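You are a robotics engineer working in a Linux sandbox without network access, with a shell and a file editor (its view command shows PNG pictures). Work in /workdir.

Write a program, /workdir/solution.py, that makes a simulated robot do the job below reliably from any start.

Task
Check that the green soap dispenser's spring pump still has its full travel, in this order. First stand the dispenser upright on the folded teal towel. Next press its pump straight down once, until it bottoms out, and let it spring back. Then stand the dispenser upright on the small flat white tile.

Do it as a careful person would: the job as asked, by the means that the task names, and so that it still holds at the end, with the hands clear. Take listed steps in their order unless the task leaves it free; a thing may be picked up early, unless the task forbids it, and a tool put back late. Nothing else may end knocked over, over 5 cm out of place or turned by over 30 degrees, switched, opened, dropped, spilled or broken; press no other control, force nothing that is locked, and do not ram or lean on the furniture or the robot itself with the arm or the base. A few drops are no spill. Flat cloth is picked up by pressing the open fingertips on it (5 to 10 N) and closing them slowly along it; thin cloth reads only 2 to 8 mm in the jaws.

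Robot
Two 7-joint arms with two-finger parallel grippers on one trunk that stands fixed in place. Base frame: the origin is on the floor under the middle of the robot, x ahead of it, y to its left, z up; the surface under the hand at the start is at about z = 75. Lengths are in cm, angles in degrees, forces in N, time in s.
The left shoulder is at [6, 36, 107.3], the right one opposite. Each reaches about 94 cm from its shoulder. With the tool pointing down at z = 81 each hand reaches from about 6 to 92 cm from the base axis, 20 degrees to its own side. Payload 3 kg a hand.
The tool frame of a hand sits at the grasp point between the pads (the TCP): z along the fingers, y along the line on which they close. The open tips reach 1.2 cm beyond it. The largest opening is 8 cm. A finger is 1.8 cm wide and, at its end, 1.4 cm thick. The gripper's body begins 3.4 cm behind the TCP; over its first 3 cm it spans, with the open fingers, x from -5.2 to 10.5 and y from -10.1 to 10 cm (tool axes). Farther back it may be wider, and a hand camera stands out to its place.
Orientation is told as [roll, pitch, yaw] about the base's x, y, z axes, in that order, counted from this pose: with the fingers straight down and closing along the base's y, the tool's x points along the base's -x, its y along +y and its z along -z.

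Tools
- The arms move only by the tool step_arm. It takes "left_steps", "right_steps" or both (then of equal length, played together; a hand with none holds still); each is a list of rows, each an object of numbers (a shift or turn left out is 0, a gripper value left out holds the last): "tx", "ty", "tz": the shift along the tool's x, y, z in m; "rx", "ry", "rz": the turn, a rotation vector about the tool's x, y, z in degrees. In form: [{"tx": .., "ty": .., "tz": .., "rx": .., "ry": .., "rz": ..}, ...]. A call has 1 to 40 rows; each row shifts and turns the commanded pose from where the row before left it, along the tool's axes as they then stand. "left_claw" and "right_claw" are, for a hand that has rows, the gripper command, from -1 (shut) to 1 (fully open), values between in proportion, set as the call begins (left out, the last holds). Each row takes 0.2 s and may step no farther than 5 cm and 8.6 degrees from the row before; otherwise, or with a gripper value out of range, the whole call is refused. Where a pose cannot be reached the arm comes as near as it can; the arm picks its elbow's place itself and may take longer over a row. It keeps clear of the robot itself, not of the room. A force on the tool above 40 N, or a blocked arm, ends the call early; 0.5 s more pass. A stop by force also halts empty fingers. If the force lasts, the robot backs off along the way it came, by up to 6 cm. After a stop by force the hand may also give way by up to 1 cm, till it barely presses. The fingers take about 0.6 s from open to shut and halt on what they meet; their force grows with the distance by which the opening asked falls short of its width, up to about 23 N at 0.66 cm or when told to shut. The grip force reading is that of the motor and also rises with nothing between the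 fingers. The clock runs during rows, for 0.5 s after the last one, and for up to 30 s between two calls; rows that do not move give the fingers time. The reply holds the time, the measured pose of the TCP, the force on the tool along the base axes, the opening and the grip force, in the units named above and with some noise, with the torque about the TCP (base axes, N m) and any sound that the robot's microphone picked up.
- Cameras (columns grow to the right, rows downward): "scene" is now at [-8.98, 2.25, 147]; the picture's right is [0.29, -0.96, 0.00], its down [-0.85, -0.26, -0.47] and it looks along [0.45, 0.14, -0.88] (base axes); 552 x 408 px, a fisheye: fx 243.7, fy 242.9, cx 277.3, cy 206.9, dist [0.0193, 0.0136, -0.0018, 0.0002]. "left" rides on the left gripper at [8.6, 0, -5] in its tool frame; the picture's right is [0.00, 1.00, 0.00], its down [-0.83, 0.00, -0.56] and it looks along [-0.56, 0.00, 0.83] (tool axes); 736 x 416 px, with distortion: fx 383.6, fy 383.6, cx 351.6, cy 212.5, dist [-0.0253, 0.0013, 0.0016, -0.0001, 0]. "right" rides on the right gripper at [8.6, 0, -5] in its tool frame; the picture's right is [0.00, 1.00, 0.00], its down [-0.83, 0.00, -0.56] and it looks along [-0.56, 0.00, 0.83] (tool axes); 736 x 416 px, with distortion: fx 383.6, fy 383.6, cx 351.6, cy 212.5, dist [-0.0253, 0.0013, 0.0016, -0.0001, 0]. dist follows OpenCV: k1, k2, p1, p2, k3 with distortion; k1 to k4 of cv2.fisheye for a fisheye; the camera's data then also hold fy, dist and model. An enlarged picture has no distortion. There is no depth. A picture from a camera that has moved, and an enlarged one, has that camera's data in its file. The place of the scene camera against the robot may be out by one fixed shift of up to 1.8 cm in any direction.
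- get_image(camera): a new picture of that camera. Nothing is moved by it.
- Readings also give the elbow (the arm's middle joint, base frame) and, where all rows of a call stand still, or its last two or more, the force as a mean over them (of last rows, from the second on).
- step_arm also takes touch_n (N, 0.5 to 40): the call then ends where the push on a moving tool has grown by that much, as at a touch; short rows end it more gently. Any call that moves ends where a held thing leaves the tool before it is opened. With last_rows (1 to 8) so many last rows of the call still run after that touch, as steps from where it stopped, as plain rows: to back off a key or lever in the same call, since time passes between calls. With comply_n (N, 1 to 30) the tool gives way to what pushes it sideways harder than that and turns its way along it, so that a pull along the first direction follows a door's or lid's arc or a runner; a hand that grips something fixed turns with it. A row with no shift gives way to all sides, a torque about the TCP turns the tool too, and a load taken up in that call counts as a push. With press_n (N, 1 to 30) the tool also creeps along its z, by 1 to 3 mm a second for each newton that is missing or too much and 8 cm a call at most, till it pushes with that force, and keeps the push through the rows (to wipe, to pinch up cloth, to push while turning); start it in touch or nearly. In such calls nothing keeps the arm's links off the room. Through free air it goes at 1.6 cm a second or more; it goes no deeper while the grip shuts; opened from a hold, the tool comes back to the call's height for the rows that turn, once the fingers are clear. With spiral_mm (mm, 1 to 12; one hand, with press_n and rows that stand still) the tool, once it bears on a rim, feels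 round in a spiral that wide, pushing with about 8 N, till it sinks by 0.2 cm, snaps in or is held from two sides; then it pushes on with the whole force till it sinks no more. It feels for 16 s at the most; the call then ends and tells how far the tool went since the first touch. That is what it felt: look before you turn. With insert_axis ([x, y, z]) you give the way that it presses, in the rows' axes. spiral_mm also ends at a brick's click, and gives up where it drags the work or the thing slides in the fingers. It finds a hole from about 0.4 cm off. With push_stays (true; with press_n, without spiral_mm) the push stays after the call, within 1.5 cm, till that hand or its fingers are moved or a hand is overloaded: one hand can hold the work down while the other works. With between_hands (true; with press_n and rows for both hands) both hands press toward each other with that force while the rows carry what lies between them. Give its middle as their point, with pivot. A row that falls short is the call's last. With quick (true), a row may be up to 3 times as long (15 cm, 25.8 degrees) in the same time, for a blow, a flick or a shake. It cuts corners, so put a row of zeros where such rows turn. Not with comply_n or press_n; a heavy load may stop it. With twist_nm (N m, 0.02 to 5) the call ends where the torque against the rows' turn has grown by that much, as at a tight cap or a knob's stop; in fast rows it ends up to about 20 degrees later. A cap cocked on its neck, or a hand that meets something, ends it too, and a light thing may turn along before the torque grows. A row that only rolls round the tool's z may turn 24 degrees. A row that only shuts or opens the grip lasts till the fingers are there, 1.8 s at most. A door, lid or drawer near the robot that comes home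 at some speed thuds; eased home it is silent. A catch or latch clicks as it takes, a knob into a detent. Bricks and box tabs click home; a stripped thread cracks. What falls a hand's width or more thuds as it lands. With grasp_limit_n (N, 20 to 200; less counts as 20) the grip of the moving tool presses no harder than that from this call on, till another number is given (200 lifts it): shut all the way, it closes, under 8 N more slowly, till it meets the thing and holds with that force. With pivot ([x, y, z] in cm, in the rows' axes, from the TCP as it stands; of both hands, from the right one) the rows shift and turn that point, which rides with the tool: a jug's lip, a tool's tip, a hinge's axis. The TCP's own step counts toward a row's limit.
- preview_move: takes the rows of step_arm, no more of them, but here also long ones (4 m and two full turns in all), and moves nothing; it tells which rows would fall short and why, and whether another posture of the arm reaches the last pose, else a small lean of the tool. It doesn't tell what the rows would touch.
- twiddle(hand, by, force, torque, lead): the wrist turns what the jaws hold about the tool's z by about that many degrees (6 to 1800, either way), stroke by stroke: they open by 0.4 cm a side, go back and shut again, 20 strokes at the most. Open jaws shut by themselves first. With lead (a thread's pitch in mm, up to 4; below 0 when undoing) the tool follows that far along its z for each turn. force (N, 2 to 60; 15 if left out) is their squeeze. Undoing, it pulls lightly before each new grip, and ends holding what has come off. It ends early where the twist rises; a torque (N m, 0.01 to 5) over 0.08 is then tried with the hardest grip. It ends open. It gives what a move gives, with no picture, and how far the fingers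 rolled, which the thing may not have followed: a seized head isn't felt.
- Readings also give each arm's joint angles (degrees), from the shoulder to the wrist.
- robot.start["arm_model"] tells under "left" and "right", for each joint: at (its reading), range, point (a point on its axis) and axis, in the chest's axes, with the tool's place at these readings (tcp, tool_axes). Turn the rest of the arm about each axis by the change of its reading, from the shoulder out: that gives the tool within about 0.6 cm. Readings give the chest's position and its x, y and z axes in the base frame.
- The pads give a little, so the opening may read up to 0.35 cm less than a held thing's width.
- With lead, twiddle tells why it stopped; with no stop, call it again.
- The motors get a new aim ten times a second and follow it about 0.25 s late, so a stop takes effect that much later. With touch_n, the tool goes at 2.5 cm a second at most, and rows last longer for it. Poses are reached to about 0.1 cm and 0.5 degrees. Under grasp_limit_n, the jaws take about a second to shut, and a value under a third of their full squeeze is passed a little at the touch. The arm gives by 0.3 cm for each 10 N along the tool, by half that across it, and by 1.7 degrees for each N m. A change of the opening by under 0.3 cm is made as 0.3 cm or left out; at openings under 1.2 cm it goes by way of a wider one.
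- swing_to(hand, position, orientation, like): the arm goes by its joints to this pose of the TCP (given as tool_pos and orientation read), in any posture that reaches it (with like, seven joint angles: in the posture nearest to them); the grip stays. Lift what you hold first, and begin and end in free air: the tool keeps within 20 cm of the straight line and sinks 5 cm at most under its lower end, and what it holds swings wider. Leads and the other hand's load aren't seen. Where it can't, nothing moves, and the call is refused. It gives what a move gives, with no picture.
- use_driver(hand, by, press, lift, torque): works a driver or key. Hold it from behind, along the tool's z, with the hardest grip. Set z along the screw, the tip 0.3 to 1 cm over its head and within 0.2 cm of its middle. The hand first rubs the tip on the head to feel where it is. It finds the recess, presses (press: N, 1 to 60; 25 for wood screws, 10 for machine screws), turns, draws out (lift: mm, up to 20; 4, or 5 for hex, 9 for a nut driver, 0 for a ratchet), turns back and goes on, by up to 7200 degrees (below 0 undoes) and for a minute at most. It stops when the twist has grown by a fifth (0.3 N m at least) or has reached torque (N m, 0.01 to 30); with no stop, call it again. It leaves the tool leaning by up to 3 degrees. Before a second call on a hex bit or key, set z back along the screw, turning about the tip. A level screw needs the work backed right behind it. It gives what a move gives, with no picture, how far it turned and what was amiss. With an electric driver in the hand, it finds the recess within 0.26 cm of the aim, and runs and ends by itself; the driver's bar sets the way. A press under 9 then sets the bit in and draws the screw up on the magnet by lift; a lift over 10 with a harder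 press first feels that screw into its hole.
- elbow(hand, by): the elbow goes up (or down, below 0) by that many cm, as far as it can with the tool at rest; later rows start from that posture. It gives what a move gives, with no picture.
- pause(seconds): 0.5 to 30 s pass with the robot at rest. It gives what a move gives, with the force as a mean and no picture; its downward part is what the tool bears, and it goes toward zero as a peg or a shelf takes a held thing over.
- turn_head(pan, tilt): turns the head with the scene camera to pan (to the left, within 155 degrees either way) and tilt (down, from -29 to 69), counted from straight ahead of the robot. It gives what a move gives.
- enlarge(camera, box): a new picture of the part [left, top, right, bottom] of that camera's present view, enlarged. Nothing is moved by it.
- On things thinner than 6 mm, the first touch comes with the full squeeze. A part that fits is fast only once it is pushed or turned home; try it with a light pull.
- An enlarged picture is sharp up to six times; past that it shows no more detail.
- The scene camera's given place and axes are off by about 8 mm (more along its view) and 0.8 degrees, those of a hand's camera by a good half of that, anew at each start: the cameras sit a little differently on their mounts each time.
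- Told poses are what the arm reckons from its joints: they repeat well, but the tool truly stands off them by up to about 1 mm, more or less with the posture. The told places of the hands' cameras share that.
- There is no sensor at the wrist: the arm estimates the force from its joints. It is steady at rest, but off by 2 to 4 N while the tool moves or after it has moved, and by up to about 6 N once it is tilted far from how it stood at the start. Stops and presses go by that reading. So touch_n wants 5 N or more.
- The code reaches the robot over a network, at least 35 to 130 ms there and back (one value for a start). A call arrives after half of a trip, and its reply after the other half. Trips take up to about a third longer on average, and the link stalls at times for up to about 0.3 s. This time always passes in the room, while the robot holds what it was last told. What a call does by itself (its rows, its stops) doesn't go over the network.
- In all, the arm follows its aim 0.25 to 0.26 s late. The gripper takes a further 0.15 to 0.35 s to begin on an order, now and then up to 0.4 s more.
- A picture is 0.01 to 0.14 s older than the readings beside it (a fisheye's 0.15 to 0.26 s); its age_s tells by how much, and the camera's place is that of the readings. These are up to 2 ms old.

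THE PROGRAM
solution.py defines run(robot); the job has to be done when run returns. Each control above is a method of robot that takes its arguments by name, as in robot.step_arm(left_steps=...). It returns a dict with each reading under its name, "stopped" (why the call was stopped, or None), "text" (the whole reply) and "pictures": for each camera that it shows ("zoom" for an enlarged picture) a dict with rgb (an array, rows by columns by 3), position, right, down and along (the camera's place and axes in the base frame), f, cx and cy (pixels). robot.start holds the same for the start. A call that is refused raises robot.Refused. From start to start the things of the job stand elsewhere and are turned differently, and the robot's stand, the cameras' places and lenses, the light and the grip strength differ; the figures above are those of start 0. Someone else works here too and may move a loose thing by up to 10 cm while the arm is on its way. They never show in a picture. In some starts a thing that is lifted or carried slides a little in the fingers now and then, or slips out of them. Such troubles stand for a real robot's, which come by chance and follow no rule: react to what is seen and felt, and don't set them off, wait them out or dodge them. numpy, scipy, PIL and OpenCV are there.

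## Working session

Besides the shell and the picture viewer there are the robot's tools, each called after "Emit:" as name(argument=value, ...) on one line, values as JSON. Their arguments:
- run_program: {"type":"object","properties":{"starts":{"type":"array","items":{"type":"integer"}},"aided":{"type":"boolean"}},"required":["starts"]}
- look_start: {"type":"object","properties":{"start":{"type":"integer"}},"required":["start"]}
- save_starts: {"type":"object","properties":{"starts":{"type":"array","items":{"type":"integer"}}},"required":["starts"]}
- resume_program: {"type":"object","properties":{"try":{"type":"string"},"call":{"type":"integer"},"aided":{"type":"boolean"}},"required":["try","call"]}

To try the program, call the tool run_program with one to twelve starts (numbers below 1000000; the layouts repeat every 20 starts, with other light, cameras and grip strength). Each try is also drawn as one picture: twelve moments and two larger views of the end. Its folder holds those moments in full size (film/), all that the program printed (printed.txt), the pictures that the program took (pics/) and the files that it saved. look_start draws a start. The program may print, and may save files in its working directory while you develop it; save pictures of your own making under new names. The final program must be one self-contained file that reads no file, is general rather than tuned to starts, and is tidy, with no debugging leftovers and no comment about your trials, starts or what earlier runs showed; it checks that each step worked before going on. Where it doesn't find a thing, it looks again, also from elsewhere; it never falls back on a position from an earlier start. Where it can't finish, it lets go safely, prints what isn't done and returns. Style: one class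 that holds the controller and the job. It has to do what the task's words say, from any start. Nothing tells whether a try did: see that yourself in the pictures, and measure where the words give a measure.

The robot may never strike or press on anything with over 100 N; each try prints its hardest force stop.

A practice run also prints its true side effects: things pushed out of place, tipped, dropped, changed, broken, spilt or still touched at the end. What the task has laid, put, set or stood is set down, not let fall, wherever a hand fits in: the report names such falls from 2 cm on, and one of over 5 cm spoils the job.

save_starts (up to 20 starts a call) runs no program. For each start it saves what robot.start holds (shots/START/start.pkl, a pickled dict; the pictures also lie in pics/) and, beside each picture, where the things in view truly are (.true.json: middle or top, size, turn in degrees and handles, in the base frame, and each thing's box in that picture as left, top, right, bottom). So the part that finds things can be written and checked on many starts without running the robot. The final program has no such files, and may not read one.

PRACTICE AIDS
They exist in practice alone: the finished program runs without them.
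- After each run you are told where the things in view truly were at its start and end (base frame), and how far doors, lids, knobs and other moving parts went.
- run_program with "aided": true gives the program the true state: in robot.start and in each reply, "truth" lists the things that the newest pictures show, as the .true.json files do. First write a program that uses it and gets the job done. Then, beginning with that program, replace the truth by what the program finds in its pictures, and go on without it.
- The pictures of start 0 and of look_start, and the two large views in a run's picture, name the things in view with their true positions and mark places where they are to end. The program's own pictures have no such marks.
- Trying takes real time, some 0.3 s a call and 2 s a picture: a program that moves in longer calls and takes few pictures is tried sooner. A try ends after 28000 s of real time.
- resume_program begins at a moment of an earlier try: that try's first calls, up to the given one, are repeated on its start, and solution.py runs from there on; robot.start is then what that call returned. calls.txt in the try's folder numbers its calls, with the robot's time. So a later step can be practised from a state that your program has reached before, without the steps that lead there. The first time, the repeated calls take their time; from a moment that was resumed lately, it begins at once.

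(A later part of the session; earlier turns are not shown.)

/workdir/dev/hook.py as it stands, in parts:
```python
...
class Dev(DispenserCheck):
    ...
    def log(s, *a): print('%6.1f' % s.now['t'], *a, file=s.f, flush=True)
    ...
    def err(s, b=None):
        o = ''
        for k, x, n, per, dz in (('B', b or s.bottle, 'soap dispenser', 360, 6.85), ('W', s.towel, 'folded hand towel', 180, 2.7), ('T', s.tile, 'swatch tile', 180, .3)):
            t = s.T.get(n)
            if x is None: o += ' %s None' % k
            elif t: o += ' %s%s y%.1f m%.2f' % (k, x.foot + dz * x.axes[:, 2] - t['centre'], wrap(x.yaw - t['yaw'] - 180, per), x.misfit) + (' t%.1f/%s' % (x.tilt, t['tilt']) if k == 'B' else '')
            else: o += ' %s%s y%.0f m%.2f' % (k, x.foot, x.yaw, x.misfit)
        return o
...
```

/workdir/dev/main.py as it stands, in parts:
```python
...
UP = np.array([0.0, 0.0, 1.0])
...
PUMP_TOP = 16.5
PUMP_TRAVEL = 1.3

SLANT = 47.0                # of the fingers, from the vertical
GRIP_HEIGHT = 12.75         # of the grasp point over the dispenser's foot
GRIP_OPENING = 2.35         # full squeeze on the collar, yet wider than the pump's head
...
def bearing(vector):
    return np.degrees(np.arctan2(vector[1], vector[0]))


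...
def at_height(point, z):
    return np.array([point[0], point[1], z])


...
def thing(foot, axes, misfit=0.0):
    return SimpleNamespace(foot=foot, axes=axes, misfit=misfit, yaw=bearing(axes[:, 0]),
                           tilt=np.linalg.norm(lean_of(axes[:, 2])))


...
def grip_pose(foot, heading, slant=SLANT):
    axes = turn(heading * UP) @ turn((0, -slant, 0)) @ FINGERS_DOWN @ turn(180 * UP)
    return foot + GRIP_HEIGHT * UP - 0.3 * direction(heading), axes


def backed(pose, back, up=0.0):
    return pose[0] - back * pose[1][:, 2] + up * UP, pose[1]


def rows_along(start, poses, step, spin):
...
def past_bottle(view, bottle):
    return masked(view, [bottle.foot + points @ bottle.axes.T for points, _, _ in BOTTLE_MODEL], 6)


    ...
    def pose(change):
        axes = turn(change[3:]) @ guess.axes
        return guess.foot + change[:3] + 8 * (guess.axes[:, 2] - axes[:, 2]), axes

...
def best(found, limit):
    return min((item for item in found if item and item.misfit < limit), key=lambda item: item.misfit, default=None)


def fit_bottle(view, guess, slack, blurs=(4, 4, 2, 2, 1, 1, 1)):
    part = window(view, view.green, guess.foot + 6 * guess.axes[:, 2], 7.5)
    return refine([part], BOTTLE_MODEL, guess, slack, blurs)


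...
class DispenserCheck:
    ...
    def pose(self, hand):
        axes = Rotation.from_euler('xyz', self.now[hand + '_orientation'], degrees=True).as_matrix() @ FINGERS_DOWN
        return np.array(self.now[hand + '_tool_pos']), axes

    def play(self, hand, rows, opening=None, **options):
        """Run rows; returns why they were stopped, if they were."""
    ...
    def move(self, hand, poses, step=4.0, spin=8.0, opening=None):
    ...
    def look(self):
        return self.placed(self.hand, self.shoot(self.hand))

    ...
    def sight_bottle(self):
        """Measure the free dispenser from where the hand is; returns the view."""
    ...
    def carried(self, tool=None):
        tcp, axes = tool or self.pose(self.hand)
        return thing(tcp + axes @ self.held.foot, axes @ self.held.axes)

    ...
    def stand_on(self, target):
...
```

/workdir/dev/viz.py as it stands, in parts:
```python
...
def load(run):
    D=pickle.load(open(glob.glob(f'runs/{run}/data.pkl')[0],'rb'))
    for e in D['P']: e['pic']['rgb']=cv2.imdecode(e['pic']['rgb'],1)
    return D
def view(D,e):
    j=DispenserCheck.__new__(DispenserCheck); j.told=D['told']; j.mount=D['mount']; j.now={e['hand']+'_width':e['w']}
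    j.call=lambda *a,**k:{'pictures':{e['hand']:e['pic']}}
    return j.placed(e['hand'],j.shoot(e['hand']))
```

```bash
cd /workdir && sed -n 420,800p dev/main.py
```

```text
        self.now.update(reply)
        return reply

    def pose(self, hand):
        axes = Rotation.from_euler('xyz', self.now[hand + '_orientation'], degrees=True).as_matrix() @ FINGERS_DOWN
        return np.array(self.now[hand + '_tool_pos']), axes

    def play(self, hand, rows, opening=None, **options):
        """Run rows; returns why they were stopped, if they were."""
        if opening is not None:
            options[hand + '_claw'] = opening / 4 - 1
        for first in range(0, len(rows), 40):
            stopped = self.call('step_arm', **{hand + '_steps': rows[first:first + 40]}, **options)['stopped']
            if stopped:
                return stopped
        return None

    def rest(self, hand, count, opening=None):
        self.play(hand, [{'tz': 0.0}] * count, opening)

    def move(self, hand, poses, step=4.0, spin=8.0, opening=None):
        for path in (poses, poses[-1:]):
            stopped = self.play(hand, rows_along(self.pose(hand), path, step, spin), opening)
            if stopped:
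                raise RuntimeError(f'the {hand} arm was stopped: {stopped}')
            tcp, axes = self.pose(hand)
            shift, rotation = np.linalg.norm(tcp - poses[-1][0]), np.linalg.norm(turn_between(axes, poses[-1][1]))
            if shift < 0.4 and rotation < 2:
                return
            if shift > 3 or rotation > 15:
                break
        raise RuntimeError(f'the {hand} arm fell short')

    def in_reach(self, hand, poses):
        rows = rows_along(self.pose(hand), poses, 100, 60)
        try:
            return 'fall short' not in self.robot.preview_move(**{hand + '_steps': rows})['text']
        except self.robot.Refused:
            return False

    def way_to(self, hand, goal, then=()):
        """A path to a pose from which the arm can go on through further ones."""
        return next((way for way in ways_between(self.pose(hand), goal) if self.in_reach(hand, way + list(then))), None)

    def travel(self, hand, goal):
        way = self.way_to(hand, goal)
        if way:
            self.move(hand, way, opening=8)
            return
        tcp, axes = self.pose(hand)
        self.play(hand, rows_along((tcp, axes), [(at_height(tcp, max(tcp[2], TRAVEL_HEIGHT + 4)), axes)], 4, 8))
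        self.call('swing_to', hand=hand, position=goal[0].tolist(),
                  orientation=Rotation.from_matrix(goal[1] @ FINGERS_DOWN).as_euler('xyz', degrees=True).tolist(),
                  like=list(self.robot.start[hand + '_joint angles']))

    def park(self, hand):
        spot = np.array([38.0, np.copysign(50, self.shoulder[hand][1]), 118.0])
        if np.linalg.norm(self.pose(hand)[0] - spot) > 2:
            self.travel(hand, (spot, FINGERS_DOWN))

    # Seeing

    def shoot(self, hand):
        picture = self.call('get_image', camera=hand)['pictures'][hand]
        view = develop(picture)
        axes = camera_axes(picture).T @ self.told[hand].axes
        view.tool = picture['position'] - axes @ self.told[hand].position, axes
        return view

    def placed(self, hand, view):
        """A view with its camera's true pose and the fingers masked."""
        (tcp, axes), mount, half = view.tool, self.mount[hand], self.now[hand + '_width'] / 2
        view.position, view.axes = tcp + axes @ mount.position, mount.axes @ axes.T
        outline = ((0, 1.25), (1.45, 1.25), (2.9, -1.5), (0, -3))
        return masked(view, [tcp + np.array([(x, side * (half + y), z) for x in (-0.95, 0.95) for y, z in outline]) @ axes.T
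                             for side in (-1, 1)])

    def look(self):
        return self.placed(self.hand, self.shoot(self.hand))

    def survey(self):
        """Look over the table with both hands, from more places till all things of the job are found."""
        shots = {hand: [] for hand in HANDS}
        for count, spots in enumerate(VIEWPOINTS):
            for hand in sorted(HANDS, key=lambda hand: hand != self.hand):
                self.travel(hand, (at_height(spots[HANDS.index(hand)], 117.0), turn((0, 12, 0)) @ FINGERS_DOWN))
            for hand in HANDS:
                shots[hand].append(self.shoot(hand))
                if count and not self.mount[hand]:
                    self.mount[hand] = find_mount(shots[hand], self.told[hand], self.now[hand + '_width'])
            if not count or not all(self.mount.values()):
                continue
            views = [self.placed(hand, shots[hand][-age]) for age in range(1, count + 2) for hand in HANDS]
            self.bottle = self.bottle or best(map(find_bottle, views), np.inf)
            if self.bottle:
                views = [past_bottle(view, self.bottle) for view in views]
            self.towel = self.towel or find_towel(views) or find_towel(views[:2])
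            self.tile = self.tile or best((find_tile(view, view.position + (15, 0, 0), 45) for view in views), np.inf)
            if self.bottle and self.towel and self.tile:
                self.clutter = find_clutter(views)
                return
        missing = [name for name in ('bottle', 'towel', 'tile') if not getattr(self, name)]
        raise RuntimeError('not found: ' + ', '.join(missing))

    def inspect(self):
        """Look straight down on the dispenser; only from there does its nozzle show for certain."""
        spot = self.bottle.foot + 6 * self.bottle.axes[:, 2]
        options = [(cost + apart(spot, self.shoulder[hand]) / 10 + abs(self.twist(hand, spot, heading)) / 90, hand, heading)
                   for hand in HANDS for cost, heading in zip(self.strain(hand, spot, YAWS), YAWS) if np.isfinite(cost)]
        for _, hand, heading in sorted(options)[:12]:
            self.park(HANDS[hand == 'left'])
            way = self.way_to(hand, backed(grip_pose(at_height(spot, self.bottle.foot[2]), heading), 7, 7))
            if way:
                self.hand, self.bottle = hand, None
                self.move(hand, way, opening=8)
                self.sight_bottle()
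                return
        raise RuntimeError('the dispenser is out of reach')

    def surface(self, point):
        """The height of what lies under a point."""
        for block, size in ((self.towel, TOWEL), (self.tile, TILE)):
            if block and outside(block, size, point) < 0:
                return TABLE + size[2]
        return TABLE

    def sight_bottle(self):
        """Measure the free dispenser from where the hand is; returns the view."""
        view = self.look()
        near = self.bottle and best([fit_bottle(view, self.bottle, (1, 1, 1, 5, 5, 15))], 0.15)
        self.bottle = near or find_bottle(view)
        if not self.bottle:
            raise RuntimeError('the dispenser is not where it was')
        self.sight_towel(past_bottle(view, self.bottle))
        level = self.surface(self.bottle.foot)
        if self.bottle.tilt < 3.5 and abs(self.bottle.foot[2] - level) < 1.2:
            upright = thing(at_height(self.bottle.foot, level), turn(self.bottle.yaw * UP))
            self.bottle = fit_bottle(view, upright, (1, 1, 0, 0, 0, 15), (2, 1, 1))
        return view

    def sight_towel(self, view):
        """Follow the towel if the view shows enough of it, or of its place; tells whether it has moved."""
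        last = self.towel
        if not last:
            return False
        part = window(view, view.teal, last.foot + 4 * UP, 22)
        drawn = render(part, TOWEL_MODEL, last.foot, last.axes)[0]
        if (drawn * part.clear).sum() < 0.3 * drawn.sum():
            return False
        self.towel = find_towel([view], last)
        return not self.towel or apart(self.towel.foot, last.foot) > 2

    # Planning

    def twist(self, hand, spot, heading):
        """How far the wrist is turned from the middle of its range."""
        middle = 30 if hand == 'right' else -30
        return wrap(heading - bearing(spot - self.shoulder[hand]) + 180 - middle)

    def strain(self, hand, spot, heading):
        """How awkward it is for a hand to hold the dispenser at a spot with the fingers on these headings."""
        fingers = direction(heading) * np.sin(np.radians(SLANT)) - UP * np.cos(np.radians(SLANT))
        wrist = at_height(spot, TABLE + 3 + GRIP_HEIGHT) - 21 * fingers
        arm = wrist - self.shoulder[hand]
        stretch = np.hypot(np.linalg.norm(np.cross(arm, fingers), axis=-1) - 8.8, np.sum(arm * fingers, axis=-1))
        cost = ((np.maximum(0, stretch - 58) / 6) ** 2 + (np.maximum(0, 35 - stretch) / 10) ** 2
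                + (np.maximum(0, np.abs(self.twist(hand, spot, heading)) - 125) / 35) ** 2)
        return np.where((stretch < 71.5) & (wrist[..., 0] < 88) & (np.abs(wrist[..., 1]) < 68), cost, np.inf)

    def carry_cost(self, hand, start, yaw, goal, final, skew):
        """The cost of carries that hold the nozzle skew to the fingers, and how far they swing the hand round."""
        swing = (self.twist(hand, goal, final - skew) - self.twist(hand, start, yaw - skew)
                 + wrap(bearing(goal - self.shoulder[hand]) - bearing(start - self.shoulder[hand])))
        strain = sum((1 if share in (0, 1) else 0.1) * self.strain(hand, start + share * (goal - start), yaw - skew + share * swing)
                     for share in np.linspace(0, 1, 6))
        return strain + (skew / 25) ** 2 + np.abs(swing) / 70, swing

    def carries(self, goal, finals, later):
        """All ways to take the dispenser to a goal with one of the final yaws, each of which costs so much later."""
        options = []
        for hand in HANDS:
            costs, swings = self.carry_cost(hand, self.bottle.foot, self.bottle.yaw, goal, finals, SKEWS[:, None])
            options += [SimpleNamespace(cost=costs[i, j] + later[j], hand=hand, skew=SKEWS[i], swing=swings[i, j], goal=goal,
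                                        final=finals[j]) for i, j in np.argwhere(np.isfinite(costs))]
        return options

    def goal(self, target):
        """Where the foot is to stand on the towel or the tile, the yaws that it may have there, and their later cost."""
        if target == 'tile':
            return self.tile.foot + TILE[2] * UP, self.tile.yaw + np.array([0, 180]), np.zeros(2)
        middle = self.towel.foot + TOWEL[2] * UP
        far = max(self.shoulder.values(), key=lambda shoulder: apart(shoulder, middle))
        return self.stopover(middle - np.clip(apart(far, middle) - 84, 0, 3) * direction(bearing(middle - far)), 'tile', 0)

    def stopover(self, spot, target, extra):
        """A spot as a goal from which the dispenser has to go on to a target."""
        goal, finals, later = self.goal(target)
        costs = [self.carry_cost(hand, spot, YAWS[:, None, None], goal, finals, SKEWS[:, None])[0] + later for hand in HANDS]
        return spot, YAWS, np.minimum(np.min(costs, axis=(0, 2, 3)), 40) + extra

    def headroom(self, point):
        """The height that the carried foot has to pass over at a point."""
        levels = [TABLE + size[2] for block, size in ((self.towel, TOWEL), (self.tile, TILE))
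                  if block and outside(block, size, point) < 5.5]
        if len(self.clutter) and np.linalg.norm(self.clutter - point[:2], axis=1).min() < 5:
            levels.append(TABLE + CLUTTER_HEIGHT)
        return max(levels, default=TABLE)

    def route(self, start, goal, count=0):
        """Points a stride apart from start to goal, bent round clutter."""
        routes = []
        for bend in (0, 5, -5, 10, -10, 16, -16):
            via = (start + goal) / 2 + bend * direction(bearing(goal - start) + 90)
            length = apart(start, via) + apart(via, goal)
            shares = np.linspace(0, 2, 1 + max(count, 1, int(np.ceil(length / STRIDE))))
            points = [start + min(share, 1) * (via - start) + max(share - 1, 0) * (goal - via) for share in shares]
            if via[0] >= min(start[0], goal[0]):
                routes.append((length + sum(self.headroom(point) - TABLE for point in points), len(routes), points))
        return min(routes)[2]

    def lookout(self, start, heading):
        """A spot over the table beside the tile from which the loaded hand's camera shows it."""
        spots = [self.tile.foot + 11.5 * direction(heading + angle) for angle in range(85, 276, 10)]
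        return min(spots, key=lambda spot: apart(spot, start) + 3 * (self.headroom(spot) - TABLE)
                   + 10 * max(0, min(start[0], self.tile.foot[0]) - spot[0]))

    def plan(self, target):
        """The cheapest carry that the arms can do: to the target, or else to a stop on the way."""
        start, yaw = self.bottle.foot, self.bottle.yaw
        goal, finals, later = self.goal(target)
        options = self.carries(goal, finals, later)
        for spot in self.route(start, goal)[::2]:
            if self.headroom(spot) == TABLE or outside(self.towel, TOWEL, spot) < -5 and target == 'tile':
                options += self.carries(*self.stopover(at_height(spot, self.surface(spot)), target, 4))
        for option in sorted(options, key=lambda option: option.cost)[:60]:
            self.park(HANDS[option.hand == 'left'])
            heading = yaw - option.skew
            grip, end = grip_pose(start, heading), grip_pose(option.goal, heading + option.swing)
            option.target = target if option.goal is goal else None
            stop = self.lookout(start, heading + option.swing) if option.target == 'tile' else option.goal
            shares = np.linspace(0, 1, 5 + int(abs(option.swing) / 50))
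            path = [grip_pose(at_height(start + share * (stop - start), TABLE + 6), heading + share * option.swing) for share in shares]
            way = self.way_to(option.hand, backed(grip, 7, 5), [backed(grip, 6), grip, *path, end, backed(end, 6), backed(end, 0, 7)])
            if way:
                option.way = way
                return option
        raise RuntimeError('no arm can carry the dispenser from there')

    # Handling

    def reach_for(self, target):
        """Bring a hand over the dispenser, ready for a carry that suits how it stands when seen from close by."""
        for _ in range(4):
            option, expected = self.plan(target), self.bottle
            self.hand = option.hand
            self.move(self.hand, option.way, opening=8)
            self.sight_bottle()
            if not self.towel or self.bottle.tilt > 20:
                break
            if apart(self.bottle.foot, expected.foot) < 2 and abs(wrap(self.bottle.yaw - expected.yaw)) < 12:
                option.swing -= wrap(self.bottle.yaw - expected.yaw)
                return option
        raise RuntimeError('things are not as they were')

    def grasp(self, skew):
        def aim():
            lean = turn(lean_of(self.bottle.axes[:, 2]))
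            tcp, axes = grip_pose(np.zeros(3), self.bottle.yaw - skew)
            return self.bottle.foot + lean @ tcp, lean @ axes

        expected = aim()
        self.move(self.hand, [backed(expected, 6)], step=2.5)
        self.sight_bottle()
        if np.linalg.norm(aim()[0] - expected[0]) > 1 or np.linalg.norm(turn_between(aim()[1], expected[1])) > 10:
            raise RuntimeError('the dispenser has moved')
        self.move(self.hand, [backed(aim(), 5), aim()], step=1.5)
        self.close_on_collar()

    def close_on_collar(self):
        self.rest(self.hand, 2, COLLAR_WIDTH + 0.8)
        self.rest(self.hand, 3, GRIP_OPENING)
        tcp, axes = self.pose(self.hand)
        self.held = thing((self.bottle.foot - tcp) @ axes, axes.T @ self.bottle.axes)
        self.check_grip()

    def carried(self, tool=None):
        tcp, axes = tool or self.pose(self.hand)
        return thing(tcp + axes @ self.held.foot, axes @ self.held.axes)

    def check_grip(self):
        for _ in range(2):
            if abs(self.now[self.hand + '_width'] - COLLAR_WIDTH) < 0.25 and self.now[self.hand + '_grip_force'] > 5:
                return
            self.rest(self.hand, 1)
        raise RuntimeError('the collar is not in the jaws')

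    def sight_held(self):
        """Measure how the dispenser sits in the fingers; returns the view past it."""
        view = self.look()
        return past_bottle(view, self.carried(view.tool))

    def carry(self, goal, swing):
        """Take the dispenser low over the surfaces to a spot, turning it on the way."""
        start = self.carried()
        points = self.route(start.foot, goal, int(np.ceil(abs(swing) / 14)))
        for k in range(1, len(points)):
            level = max(self.headroom(points[k - 1]), self.headroom(points[k])) + CLEARANCE
            before, after = (turn((start.yaw + swing * n / (len(points) - 1)) * UP) for n in (k - 1, k))
            foot = self.carried().foot
            if abs(foot[2] - level) > 1:
                self.bring(at_height(points[k - 1], level), before)
            self.bring(at_height(points[k], level), after)
            if k % 4 == 1:
                moved = self.sight_towel(self.sight_held())
                if moved:
                    raise RuntimeError('the towel has moved')

    def holding_at(self, foot, axes):
        tool = axes @ self.held.axes.T
        return foot - tool @ self.held.foot, tool

    def bring(self, foot, axes):
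        self.move(self.hand, [self.holding_at(foot, axes)], step=1.6, spin=7.5)
        self.check_grip()

    def set_down(self, foot, axes):
        """Lower the dispenser till it touches, and let go."""
        self.bring(foot + CLEARANCE * UP, axes)
        self.sight_held()
        self.bring(foot + 0.7 * UP, axes)
        rows = rows_along(self.pose(self.hand), [self.holding_at(foot - 0.8 * UP, axes)], 0.15, 2)
        if not self.play(self.hand, rows, touch_n=5):
            raise RuntimeError('the dispenser has not touched down')
        self.check_grip()
        self.bottle = thing(foot, axes)
        self.let_go()

    def let_go(self):
        self.rest(self.hand, 2, COLLAR_WIDTH + 0.8)
        self.rest(self.hand, 2, 8)
        self.held = None
        self.move(self.hand, [backed(self.pose(self.hand), 6), backed(self.pose(self.hand), 7, 5)], step=2)

    def make_safe(self):
        """After a setback, put down what the hand still holds and draw the hand clear."""
        hand = self.hand
        if self.held:
            self.rest(hand, 2)
            self.bottle = self.carried()
            if self.now[hand + '_grip_force'] > 5:
                by_collar = abs(self.now[hand + '_width'] - COLLAR_WIDTH) < 0.25
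                gap = self.bottle.foot[2] - self.surface(self.bottle.foot) - (-0.8 if by_collar else 3.0)
                if gap > 0:
                    self.play(hand, rows_along(self.pose(hand), [backed(self.pose(hand), 0, -gap)], 0.2, 8), touch_n=5)
            self.bottle = thing(at_height(self.bottle.foot, self.surface(self.bottle.foot)), turn(self.bottle.yaw * UP))
            self.let_go()
            return
        pose = self.pose(hand)
        if pose[0][2] < TRAVEL_HEIGHT - 2:
            self.play(hand, rows_along(pose, [backed(pose, 4), backed(pose, 4, 5)], 2, 8), 8)

    def deliver(self, target):
        """One carry; tells whether the dispenser now stands as it should on the target."""
        option = self.reach_for(target)
        self.grasp(option.skew)
        goal, final = option.goal, option.final
        if option.target == 'tile':
            self.carry(self.lookout(self.bottle.foot, final - option.skew), option.swing)
            view, last = self.sight_held(), self.tile
            self.tile = find_tile(view, last.foot, 18) or best([fit_tile(view, last)], 0.3)
            if not self.tile:
                raise RuntimeError('the tile is not where it was')
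            goal, final = self.goal('tile')[0], final + wrap(self.tile.yaw - final, 180)
            self.carry(goal, wrap(final - self.carried().yaw))
        else:
            self.carry(goal, option.swing)
        if self.sight_towel(self.sight_held()):
            raise RuntimeError('the towel has moved')
        self.set_down(goal, turn(final * UP))
        self.sight_bottle()
        if self.bottle.tilt > 0.1 or option.target != target:
```

```bash
cd /workdir && sed -n 800,1200p dev/main.py; cat dev/hook.py; cat dev/viz.py
```

```text
        if self.bottle.tilt > 0.1 or option.target != target:
            return False
        return self.stands_on_tile() if target == 'tile' else self.stands_on_towel()

    def stands_on_towel(self):
        return bool(self.towel) and outside(self.towel, TOWEL, self.bottle.foot) < -4.5

    def stands_on_tile(self):
        """Look from the side at dispenser and tile together."""
        tcp, axes = self.pose(self.hand)
        way = self.way_to(self.hand, (at_height(tcp, TRAVEL_HEIGHT) - 9 * direction(bearing(axes[:, 2])), axes))
        if way:
            self.move(self.hand, way)
        view = past_bottle(self.sight_bottle(), self.bottle)
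        tile = fit_tile(view, self.tile)
        if tile:
            self.tile = best([tile], 0.5) or find_tile(view, tile.foot, 18)
        if not self.tile:
            raise RuntimeError('the tile is not where it was')
        corners = self.bottle.foot + BOTTLE_MODEL[0][0][:32] @ self.bottle.axes.T
        return self.bottle.tilt < 0.1 and max(outside(self.tile, TILE, corner) for corner in corners) < -0.1

    def press_pump(self):
        """Press the pump to its stop with the shut fingertips and let it rise; returns the travel."""
        hand = self.hand
        axes = self.pose(hand)[1]
        edge = np.array([-0.8, 0, 1.13])
        touch = self.bottle.foot + PUMP_TOP * UP - axes @ edge
        self.move(hand, [(touch + 3 * UP, axes)], opening=0)
        self.move(hand, [(touch + 0.5 * UP, axes)], step=1)
        self.rest(hand, 3)
        free = self.now[hand + '_contact_force'][2]
        depths, bottomed = [-0.5], False
        for push in [1.4] + [0.12] * 14:
            tcp = self.pose(hand)[0]
            rows = rows_along((tcp, axes), [(at_height(touch, tcp[2] - push), axes)], 0.3, 8) + [{'tz': 0.0}] * 2
            stopped = self.play(hand, rows)
            depths.append(touch[2] - self.pose(hand)[0][2])
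            force = self.now[hand + '_contact_force'][2] - free
            bottomed = force > 4 and depths[-1] - depths[-2] < 0.3 * push
            if bottomed or stopped or force > 34 or depths[-1] > PUMP_TRAVEL + 0.5:
                break
        for rise in (1.2, 0.3, 0.3, 0.3, 0.6):
            self.play(hand, rows_along(self.pose(hand), [(at_height(touch, self.pose(hand)[0][2] + rise), axes)], 0.3, 8) + [{'tz': 0.0}] * 2)
        self.move(hand, [(touch + 3 * UP, axes)])
        self.move(hand, [backed(grip_pose(self.bottle.foot, bearing(axes[:, 2])), 7, 5)], opening=8)
        self.sight_bottle()
        return max(depths)

    def stand_on(self, target):
        trouble = 'it does not stay in place'
        for _ in range(14):
            try:
                if not (self.bottle and self.towel and self.tile):
                    self.survey()
                    self.inspect()
                if self.bottle.tilt > 20:
                    raise RuntimeError('toppled')
                elif self.deliver(target):
                    return
            except (RuntimeError, self.robot.Refused) as error:
                trouble = error
                print(f'On the way to the {target}: {error}.')
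                self.make_safe()
        raise RuntimeError(trouble)

    def run(self):
        steps = [('stand the dispenser on the towel', lambda: self.stand_on('towel')),
                 ('press the pump', self.press_pump),
                 ('stand the dispenser on the tile', lambda: self.stand_on('tile'))]
        try:
            while steps:
                steps[0][1]()
                steps.pop(0)
            self.park(self.hand)
        except (RuntimeError, self.robot.Refused) as error:
            print(f'Not done: {"; ".join(name for name, _ in steps)} ({error}).')


def run(robot):
    DispenserCheck(robot).run()


import pickle as _pk, time as _tm, traceback as _tb
np.set_printoptions(precision=2, suppress=True, linewidth=200)
class Dev(DispenserCheck):
    def __init__(s, robot):
        s.T = {}; s.f = open('log.txt', 'w'); s.P = []; s.tag = ''
        for t in robot.start.get('truth', []) or []: s.T[t['name']] = t
        super().__init__(robot)
    def log(s, *a): print('%6.1f' % s.now['t'], *a, file=s.f, flush=True)
    def call(s, c, **a):
        r = super().call(c, **a)
        for t in r.get('truth', []) or []: s.T[t['name']] = t
        if r.get('stopped'): s.log('  STOP', r['stopped'], r.get(s.hand + '_contact_force'))
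        if c == 'swing_to': s.log('  SWING')
        if c == 'get_image':
            h = a['camera']; p = r['pictures'][h]
            s.P.append(dict(tag=s.tag, hand=h, pic={**p, 'rgb': cv2.imencode('.png', p['rgb'])[1]}, w=s.now[h + '_width'], truth=dict(s.T), held=s.held, t=s.now['t'], bottle=s.bottle, tile=s.tile, towel=s.towel))
        if s.tag == 'press_pump' and c == 'step_arm': s.log('  p', s.now[s.hand + '_tool_pos'], s.now[s.hand + '_contact_force'], s.T.get('soap dispenser pump', {}).get('now'))
        return r
    def err(s, b=None):
        o = ''
        for k, x, n, per, dz in (('B', b or s.bottle, 'soap dispenser', 360, 6.85), ('W', s.towel, 'folded hand towel', 180, 2.7), ('T', s.tile, 'swatch tile', 180, .3)):
            t = s.T.get(n)
            if x is None: o += ' %s None' % k
            elif t: o += ' %s%s y%.1f m%.2f' % (k, x.foot + dz * x.axes[:, 2] - t['centre'], wrap(x.yaw - t['yaw'] - 180, per), x.misfit) + (' t%.1f/%s' % (x.tilt, t['tilt']) if k == 'B' else '')
            else: o += ' %s%s y%.0f m%.2f' % (k, x.foot, x.yaw, x.misfit)
        return o
def _wrap(name):
    base = getattr(DispenserCheck, name, None)
    if base is None: return
    def f(s, *a, **k):
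        old, s.tag = s.tag, name; t0 = _tm.process_time()
        try: r = base(s, *a, **k)
        except Exception as e:
            s.log(name, 'RAISED', repr(e), 'w', s.now[s.hand + '_width'], s.now[s.hand + '_grip_force']); raise
        finally: s.tag = old
        if name == 'plan': s.log(name, r.hand, 'skew', r.skew, 'swing %.0f cost %.1f' % (r.swing, r.cost), r.target, r.goal, 'cpu %.1f' % (_tm.process_time() - t0))
        elif name == 'sight_held': s.log(name, s.err(s.carried()), s.now[s.hand + '_width'], s.now[s.hand + '_grip_force'])
        elif name in ('survey', 'sight_bottle', 'stands_on_tile'): s.log(name, s.err(), 'cpu %.1f' % (_tm.process_time() - t0), r if name[:2] == 'st' else '')
        else: s.log(name, r, s.now[s.hand + '_width'], s.now[s.hand + '_grip_force'], np.array(s.now[s.hand + '_joint angles']).round().astype(int), 'elb', s.now[s.hand + '_elbow'][2])
        return r
    setattr(Dev, name, f)
for _n in 'survey plan sight_bottle sight_held grasp set_down make_safe stands_on_tile press_pump deliver stand_up'.split(): _wrap(_n)
def run(robot):
    d = Dev(robot)
    try: d.run()
    except Exception: d.log(_tb.format_exc()); print('CRASH')
    b, t = d.T.get('soap dispenser'), d.T.get('swatch tile')
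    if b: d.log('END', np.subtract(b['centre'], t['centre']), 'yaw', wrap(b['yaw'] - t['yaw'], 180), 'tilt', b['tilt'])
    _pk.dump(dict(P=d.P, told=d.told, mount=d.mount, clutter=d.clutter), open('data.pkl', 'wb'))
import sys,pickle,glob; sys.path.insert(0,'dev')
import main; from main import *
from PIL import Image
np.set_printoptions(precision=2,suppress=True,linewidth=200)
def overlay(v,model,b,rad=7.5,colour=None,size=256):
    mid=b.foot+(6 if colour is None else 4)*b.axes[:,2]
    p=window(v,v.green if colour is None else colour,mid,rad); lo,hi=render(p,model,b.foot,b.axes)
    rgb=np.dstack([window(v,np.ascontiguousarray(v.rgb[...,k]),mid,rad).seen for k in range(3)])
    a=cv2.resize(np.clip(np.abs(rgb)**0.7*200,0,255).astype(np.uint8),(size,size),interpolation=cv2.INTER_CUBIC)
    c=cv2.resize((np.dstack([(lo+hi)/2,p.seen,1-p.clear]).clip(0,1)*255).astype(np.uint8),(size,size))
    return np.hstack([a,c])
def sheet(ims,cols,out='/tmp/m.png'):
    ims=ims+[ims[0]*0]*(-len(ims)%cols)
    Image.fromarray(np.vstack([np.hstack(ims[i:i+cols]) for i in range(0,len(ims),cols)])).save(out)
def load(run):
    D=pickle.load(open(glob.glob(f'runs/{run}/data.pkl')[0],'rb'))
    for e in D['P']: e['pic']['rgb']=cv2.imdecode(e['pic']['rgb'],1)
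    return D
def view(D,e):
    j=DispenserCheck.__new__(DispenserCheck); j.told=D['told']; j.mount=D['mount']; j.now={e['hand']+'_width':e['w']}
    j.call=lambda *a,**k:{'pictures':{e['hand']:e['pic']}}
    return j.placed(e['hand'],j.shoot(e['hand']))
```

```bash
cd /workdir && grep -h "^ *[0-9.]*   p " runs/011_start1/log.txt | cut -c1-120; echo; grep -h "^ *[0-9.]*   p " runs/011_start4/log.txt | cut -c1-120; cat shots/0/pics/000_scene.true.json 2>/dev/null | head -c 2500; ls shots/0 shots/0/pics
```

```text
  61.3   p [74.57, -9.98, 101.49] [-2.4, -2.6, -0.2] -0.0
  62.5   p [74.6, -9.93, 98.91] [-2.3, -2.3, -0.2] -0.0
  63.8   p [74.59, -9.94, 98.92] [-2.2, -2.2, -0.2] -0.0
  65.8   p [74.58, -9.95, 97.85] [-1.7, -2.7, 6.7] 0.5
  67.0   p [74.53, -10.07, 97.75] [-1.6, -2.2, 7.2] 0.58
  68.2   p [74.53, -9.93, 97.68] [-1.7, -2.0, 7.8] 0.65
  69.5   p [74.55, -9.95, 97.64] [-1.8, -1.8, 9.0] 0.72
  70.7   p [74.58, -9.96, 97.6] [-1.6, -2.1, 9.3] 0.75
  71.9   p [74.53, -9.97, 97.49] [-1.6, -1.6, 9.9] 0.83
  73.2   p [74.57, -9.97, 97.45] [-1.6, -1.6, 10.2] 0.87
  74.4   p [74.51, -9.99, 97.39] [-1.0, -1.7, 11.0] 0.94
  75.6   p [74.57, -9.99, 97.33] [-1.2, -1.7, 12.2] 1.03
  76.8   p [74.54, -9.99, 97.28] [-1.0, -1.6, 12.7] 1.08
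  78.1   p [74.58, -9.99, 97.2] [-1.3, -1.9, 13.7] 1.15
  79.3   p [74.56, -9.99, 97.16] [-1.3, -1.9, 14.0] 1.2
  80.5   p [74.56, -10.0, 97.05] [-1.1, -1.8, 14.8] 1.29
  81.8   p [74.57, -9.86, 97.04] [-1.0, -2.3, 15.2] 1.3
  83.8   p [74.46, -9.96, 97.62] [-0.9, -2.3, 7.3] 0.71
  85.2   p [74.57, -10.02, 97.81] [-1.0, -2.3, 5.1] 0.54
  86.6   p [74.52, -9.95, 97.99] [-1.1, -2.3, 3.4] 0.37
  88.0   p [74.54, -10.04, 98.13] [-0.5, -1.3, 1.7] 0.21
  89.7   p [74.56, -9.99, 98.56] [-1.4, -2.3, -0.3] -0.0
  91.2   p [74.5, -9.94, 101.4] [-2.1, -1.9, 0.1] -0.0
  92.3   p [72.82, -5.19, 102.89] [-0.4, -2.4, -0.6] -0.0

  63.5   p [65.32, -21.09, 101.37] [-2.3, -0.9, 0.4] -0.0
  64.7   p [65.37, -21.0, 98.85] [-3.4, -2.2, -0.8] -0.0
  65.9   p [65.38, -21.01, 98.86] [-3.7, -2.2, -1.2] -0.0
  68.0   p [65.29, -21.21, 97.86] [-2.2, -1.1, 7.6] 0.56
  69.2   p [65.38, -21.1, 97.81] [-2.2, -1.8, 9.8] 0.62
  70.4   p [65.39, -21.06, 97.75] [-3.2, -1.9, 11.3] 0.68
  71.7   p [65.3, -21.09, 97.68] [-2.9, -1.2, 12.0] 0.75
  72.9   p [65.34, -21.07, 97.59] [-3.4, -1.2, 14.3] 0.83
  74.2   p [65.37, -21.15, 97.5] [-2.1, -1.8, 14.3] 0.9
  75.4   p [65.33, -21.08, 97.45] [-2.1, -1.4, 14.9] 0.96
  76.7   p [65.41, -21.07, 97.35] [-1.5, -1.4, 15.5] 1.04
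  77.9   p [65.3, -21.11, 97.31] [-1.2, -1.2, 16.3] 1.11
  79.1   p [65.28, -21.05, 97.22] [-1.9, -1.4, 17.7] 1.18
  80.3   p [65.39, -21.15, 97.17] [-2.6, -2.5, 19.5] 1.25
  81.6   p [65.39, -21.09, 97.09] [-3.0, -1.2, 20.6] 1.3
  82.8   p [65.37, -21.13, 97.09] [-3.8, -0.9, 23.5] 1.3
  84.8   p [65.24, -21.0, 97.7] [-2.2, -2.3, 10.3] 0.73
  86.3   p [65.32, -21.1, 97.9] [-3.0, -0.4, 7.0] 0.53
  87.7   p [65.25, -21.12, 98.11] [-2.4, -1.0, 4.1] 0.33
  89.2   p [65.36, -21.09, 98.25] [-2.7, -1.9, 2.2] 0.2
  90.9   p [65.28, -21.08, 98.73] [-2.7, -1.7, -1.6] -0.0
  91.9   p [65.31, -21.1, 101.35] [-1.9, -2.3, 1.2] -0.0
  93.4   p [67.07, -25.9, 103.06] [-2.1, -1.3, -0.3] -0.0
{"time_s": 0.0, "things": [{"name": "soap dispenser", "centre": [59.6, 35.9, 81.8], "size": [7.8, 5.0, 13.7], "yaw": -123.0, "tilt": 0, "foot_top_z": [75.0, 88.7], "box": [237, 100, 256, 133]}, {"name": "folded hand towel", "centre": [53.6, -5.0, 77.7], "size": [23.8, 17.6, 5.5], "yaw": 156.0, "tilt": 0, "foot_top_z": [74.0, 81.3], "box": [310, 130, 376, 189]}, {"name": "soap dispenser pump", "centre": [60.2, 36.7, 90.8], "handles": [[59.6, 35.9, 91.5]], "moves": "slides", "axis": [0.0, 0.0, -1.0], "now": -0.0, "shut_open": [0.0, 1.3], "box": [237, 91, 248, 103]}, {"name": "swatch tile", "centre": [60.5, -31.8, 75.3], "size": [9.0, 6.0, 0.6], "yaw": 8.0, "tilt": 0, "foot_top_z": [75.0, 75.6], "box": [398, 156, 414, 175]}]}shots/0:
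pics
start.pkl

shots/0/pics:
000_left.json
000_left.png
000_left.true.json
000_right.json
000_right.png
000_right.true.json
000_scene.json
000_scene.png
000_scene.true.json
```

```bash
cd /workdir && python - <<'E'
import json,glob
S=set()
for f in glob.glob('shots/*/pics/*.true.json'):
    for t in json.load(open(f))['things']:
        S.add((t['name'],tuple(t.get('size',t.get('shut_open',[])))))
for s in sorted(S): print(s)
E
python - <<'E'
import re
p='/workdir/dev/main.py'; s=open(p).read()
a=s.index('    def press_pump(self):'); b=s.index('    def stand_on(self, target):')
s=s[:a]+'''    def push(self, touch, by):
        """Go straight down by so much over the pump; returns the depth reached and the upward force."""
        tcp, axes = self.pose(self.hand)
        self.play(self.hand, rows_along((tcp, axes), [(at_height(touch, tcp[2] - by), axes)], 0.3, 8) + [{'tz': 0.0}] * 2)
        return touch[2] - self.pose(self.hand)[0][2], self.now[self.hand + '_contact_force'][2]

    def press_pump(self):
        """Press the pump to its stop with the shut fingertips and let it rise; tells whether it bottomed out."""
        hand, axes = self.hand, self.pose(self.hand)[1]
        touch = self.bottle.foot + PUMP_TOP * UP - axes @ FINGERTIP
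        self.move(hand, [(touch + 3 * UP, axes)], opening=0)
        self.move(hand, [(touch + 0.5 * UP, axes)], step=1)
        depth, free = self.push(touch, 0)
        depths, bottomed = [depth] * 2, False
        while not bottomed and depths[-1] < PUMP_TRAVEL + 0.6 and len(depths) < 20:
            depth, force = self.push(touch, max(0.2, PUMP_TRAVEL - 0.1 - depths[-1]))
            depths.append(depth)
            bottomed = force - free > 32 or (force - free > 4 and depth - depths[-3] < 0.09)
        depth, force = self.push(touch, 0.5 - depth - (force - free) / ARM_STIFFNESS * 0.75)
        followed = force - self.push(touch, -2)[1] > 1
        if bottomed:
            print(f'The pump bottomed out {max(depths):.1f} cm down (full travel: {PUMP_TRAVEL} cm)',
                  'and sprang back.' if followed else 'but was not felt to spring back.')
        self.move(hand, [(touch + 3 * UP, axes)])
        self.move(hand, [backed(grip_pose(self.bottle.foot, bearing(axes[:, 2])), 7, 5)], opening=8)
        self.sight_bottle()
        return bottomed

'''+s[b:]
s=s.replace("PUMP_TRAVEL = 1.3\n","PUMP_TRAVEL = 1.3\nFINGERTIP = np.array([-0.8, 0, 1.13])   # the lower edge of the slanting fingers, in the tool frame\nARM_STIFFNESS = 21.0\n")
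s=s.replace('''        view = self.look()
        return past_bottle(view, self.carried(view.tool))
''','''        view = self.look()
        tcp, axes = view.tool
        seen = best([fit_bottle(view, self.carried(view.tool), (0.3, 0.3, 0.5, 2, 2, 6), (3, 2, 1, 1, 1))], 0.2)
        if seen:
            self.held = thing((seen.foot - tcp) @ axes, axes.T @ seen.axes, seen.misfit)
        return past_bottle(view, self.carried(view.tool))
''')
open(p,'w').write(s)
p='/workdir/dev/hook.py'; s=open(p).read()
s=s.replace("s.log(name, s.err(s.carried()), s.now","s.log(name, s.err(s.carried()), 'hm%.2f' % s.held.misfit, s.now")
open(p,'w').write(s)
E
cat dev/main.py dev/hook.py > solution.py; python -c "import ast;ast.parse(open('/workdir/solution.py').read())"
```

```text
('face cream jar', (6.4, 6.4, 4.9))
('folded hand towel', (23.8, 17.6, 5.5))
('lid', (7.2, 7.2, 1.0))
('lipstick', (2.0, 2.0, 6.6))
('lipstick cap', (2.0, 2.0, 4.6))
('locking flap', (0.0, 100.0))
('mirror head', (0.0, 50.0))
('powder compact', (8.0, 8.0, 1.2))
('powder compact lid', (0.0, 125.0))
('powder puff', ())
('soap dispenser', (7.8, 5.0, 13.7))
('soap dispenser pump', (0.0, 1.3))
('stained powder puff', ())
('swatch tile', (9.0, 6.0, 0.6))
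```

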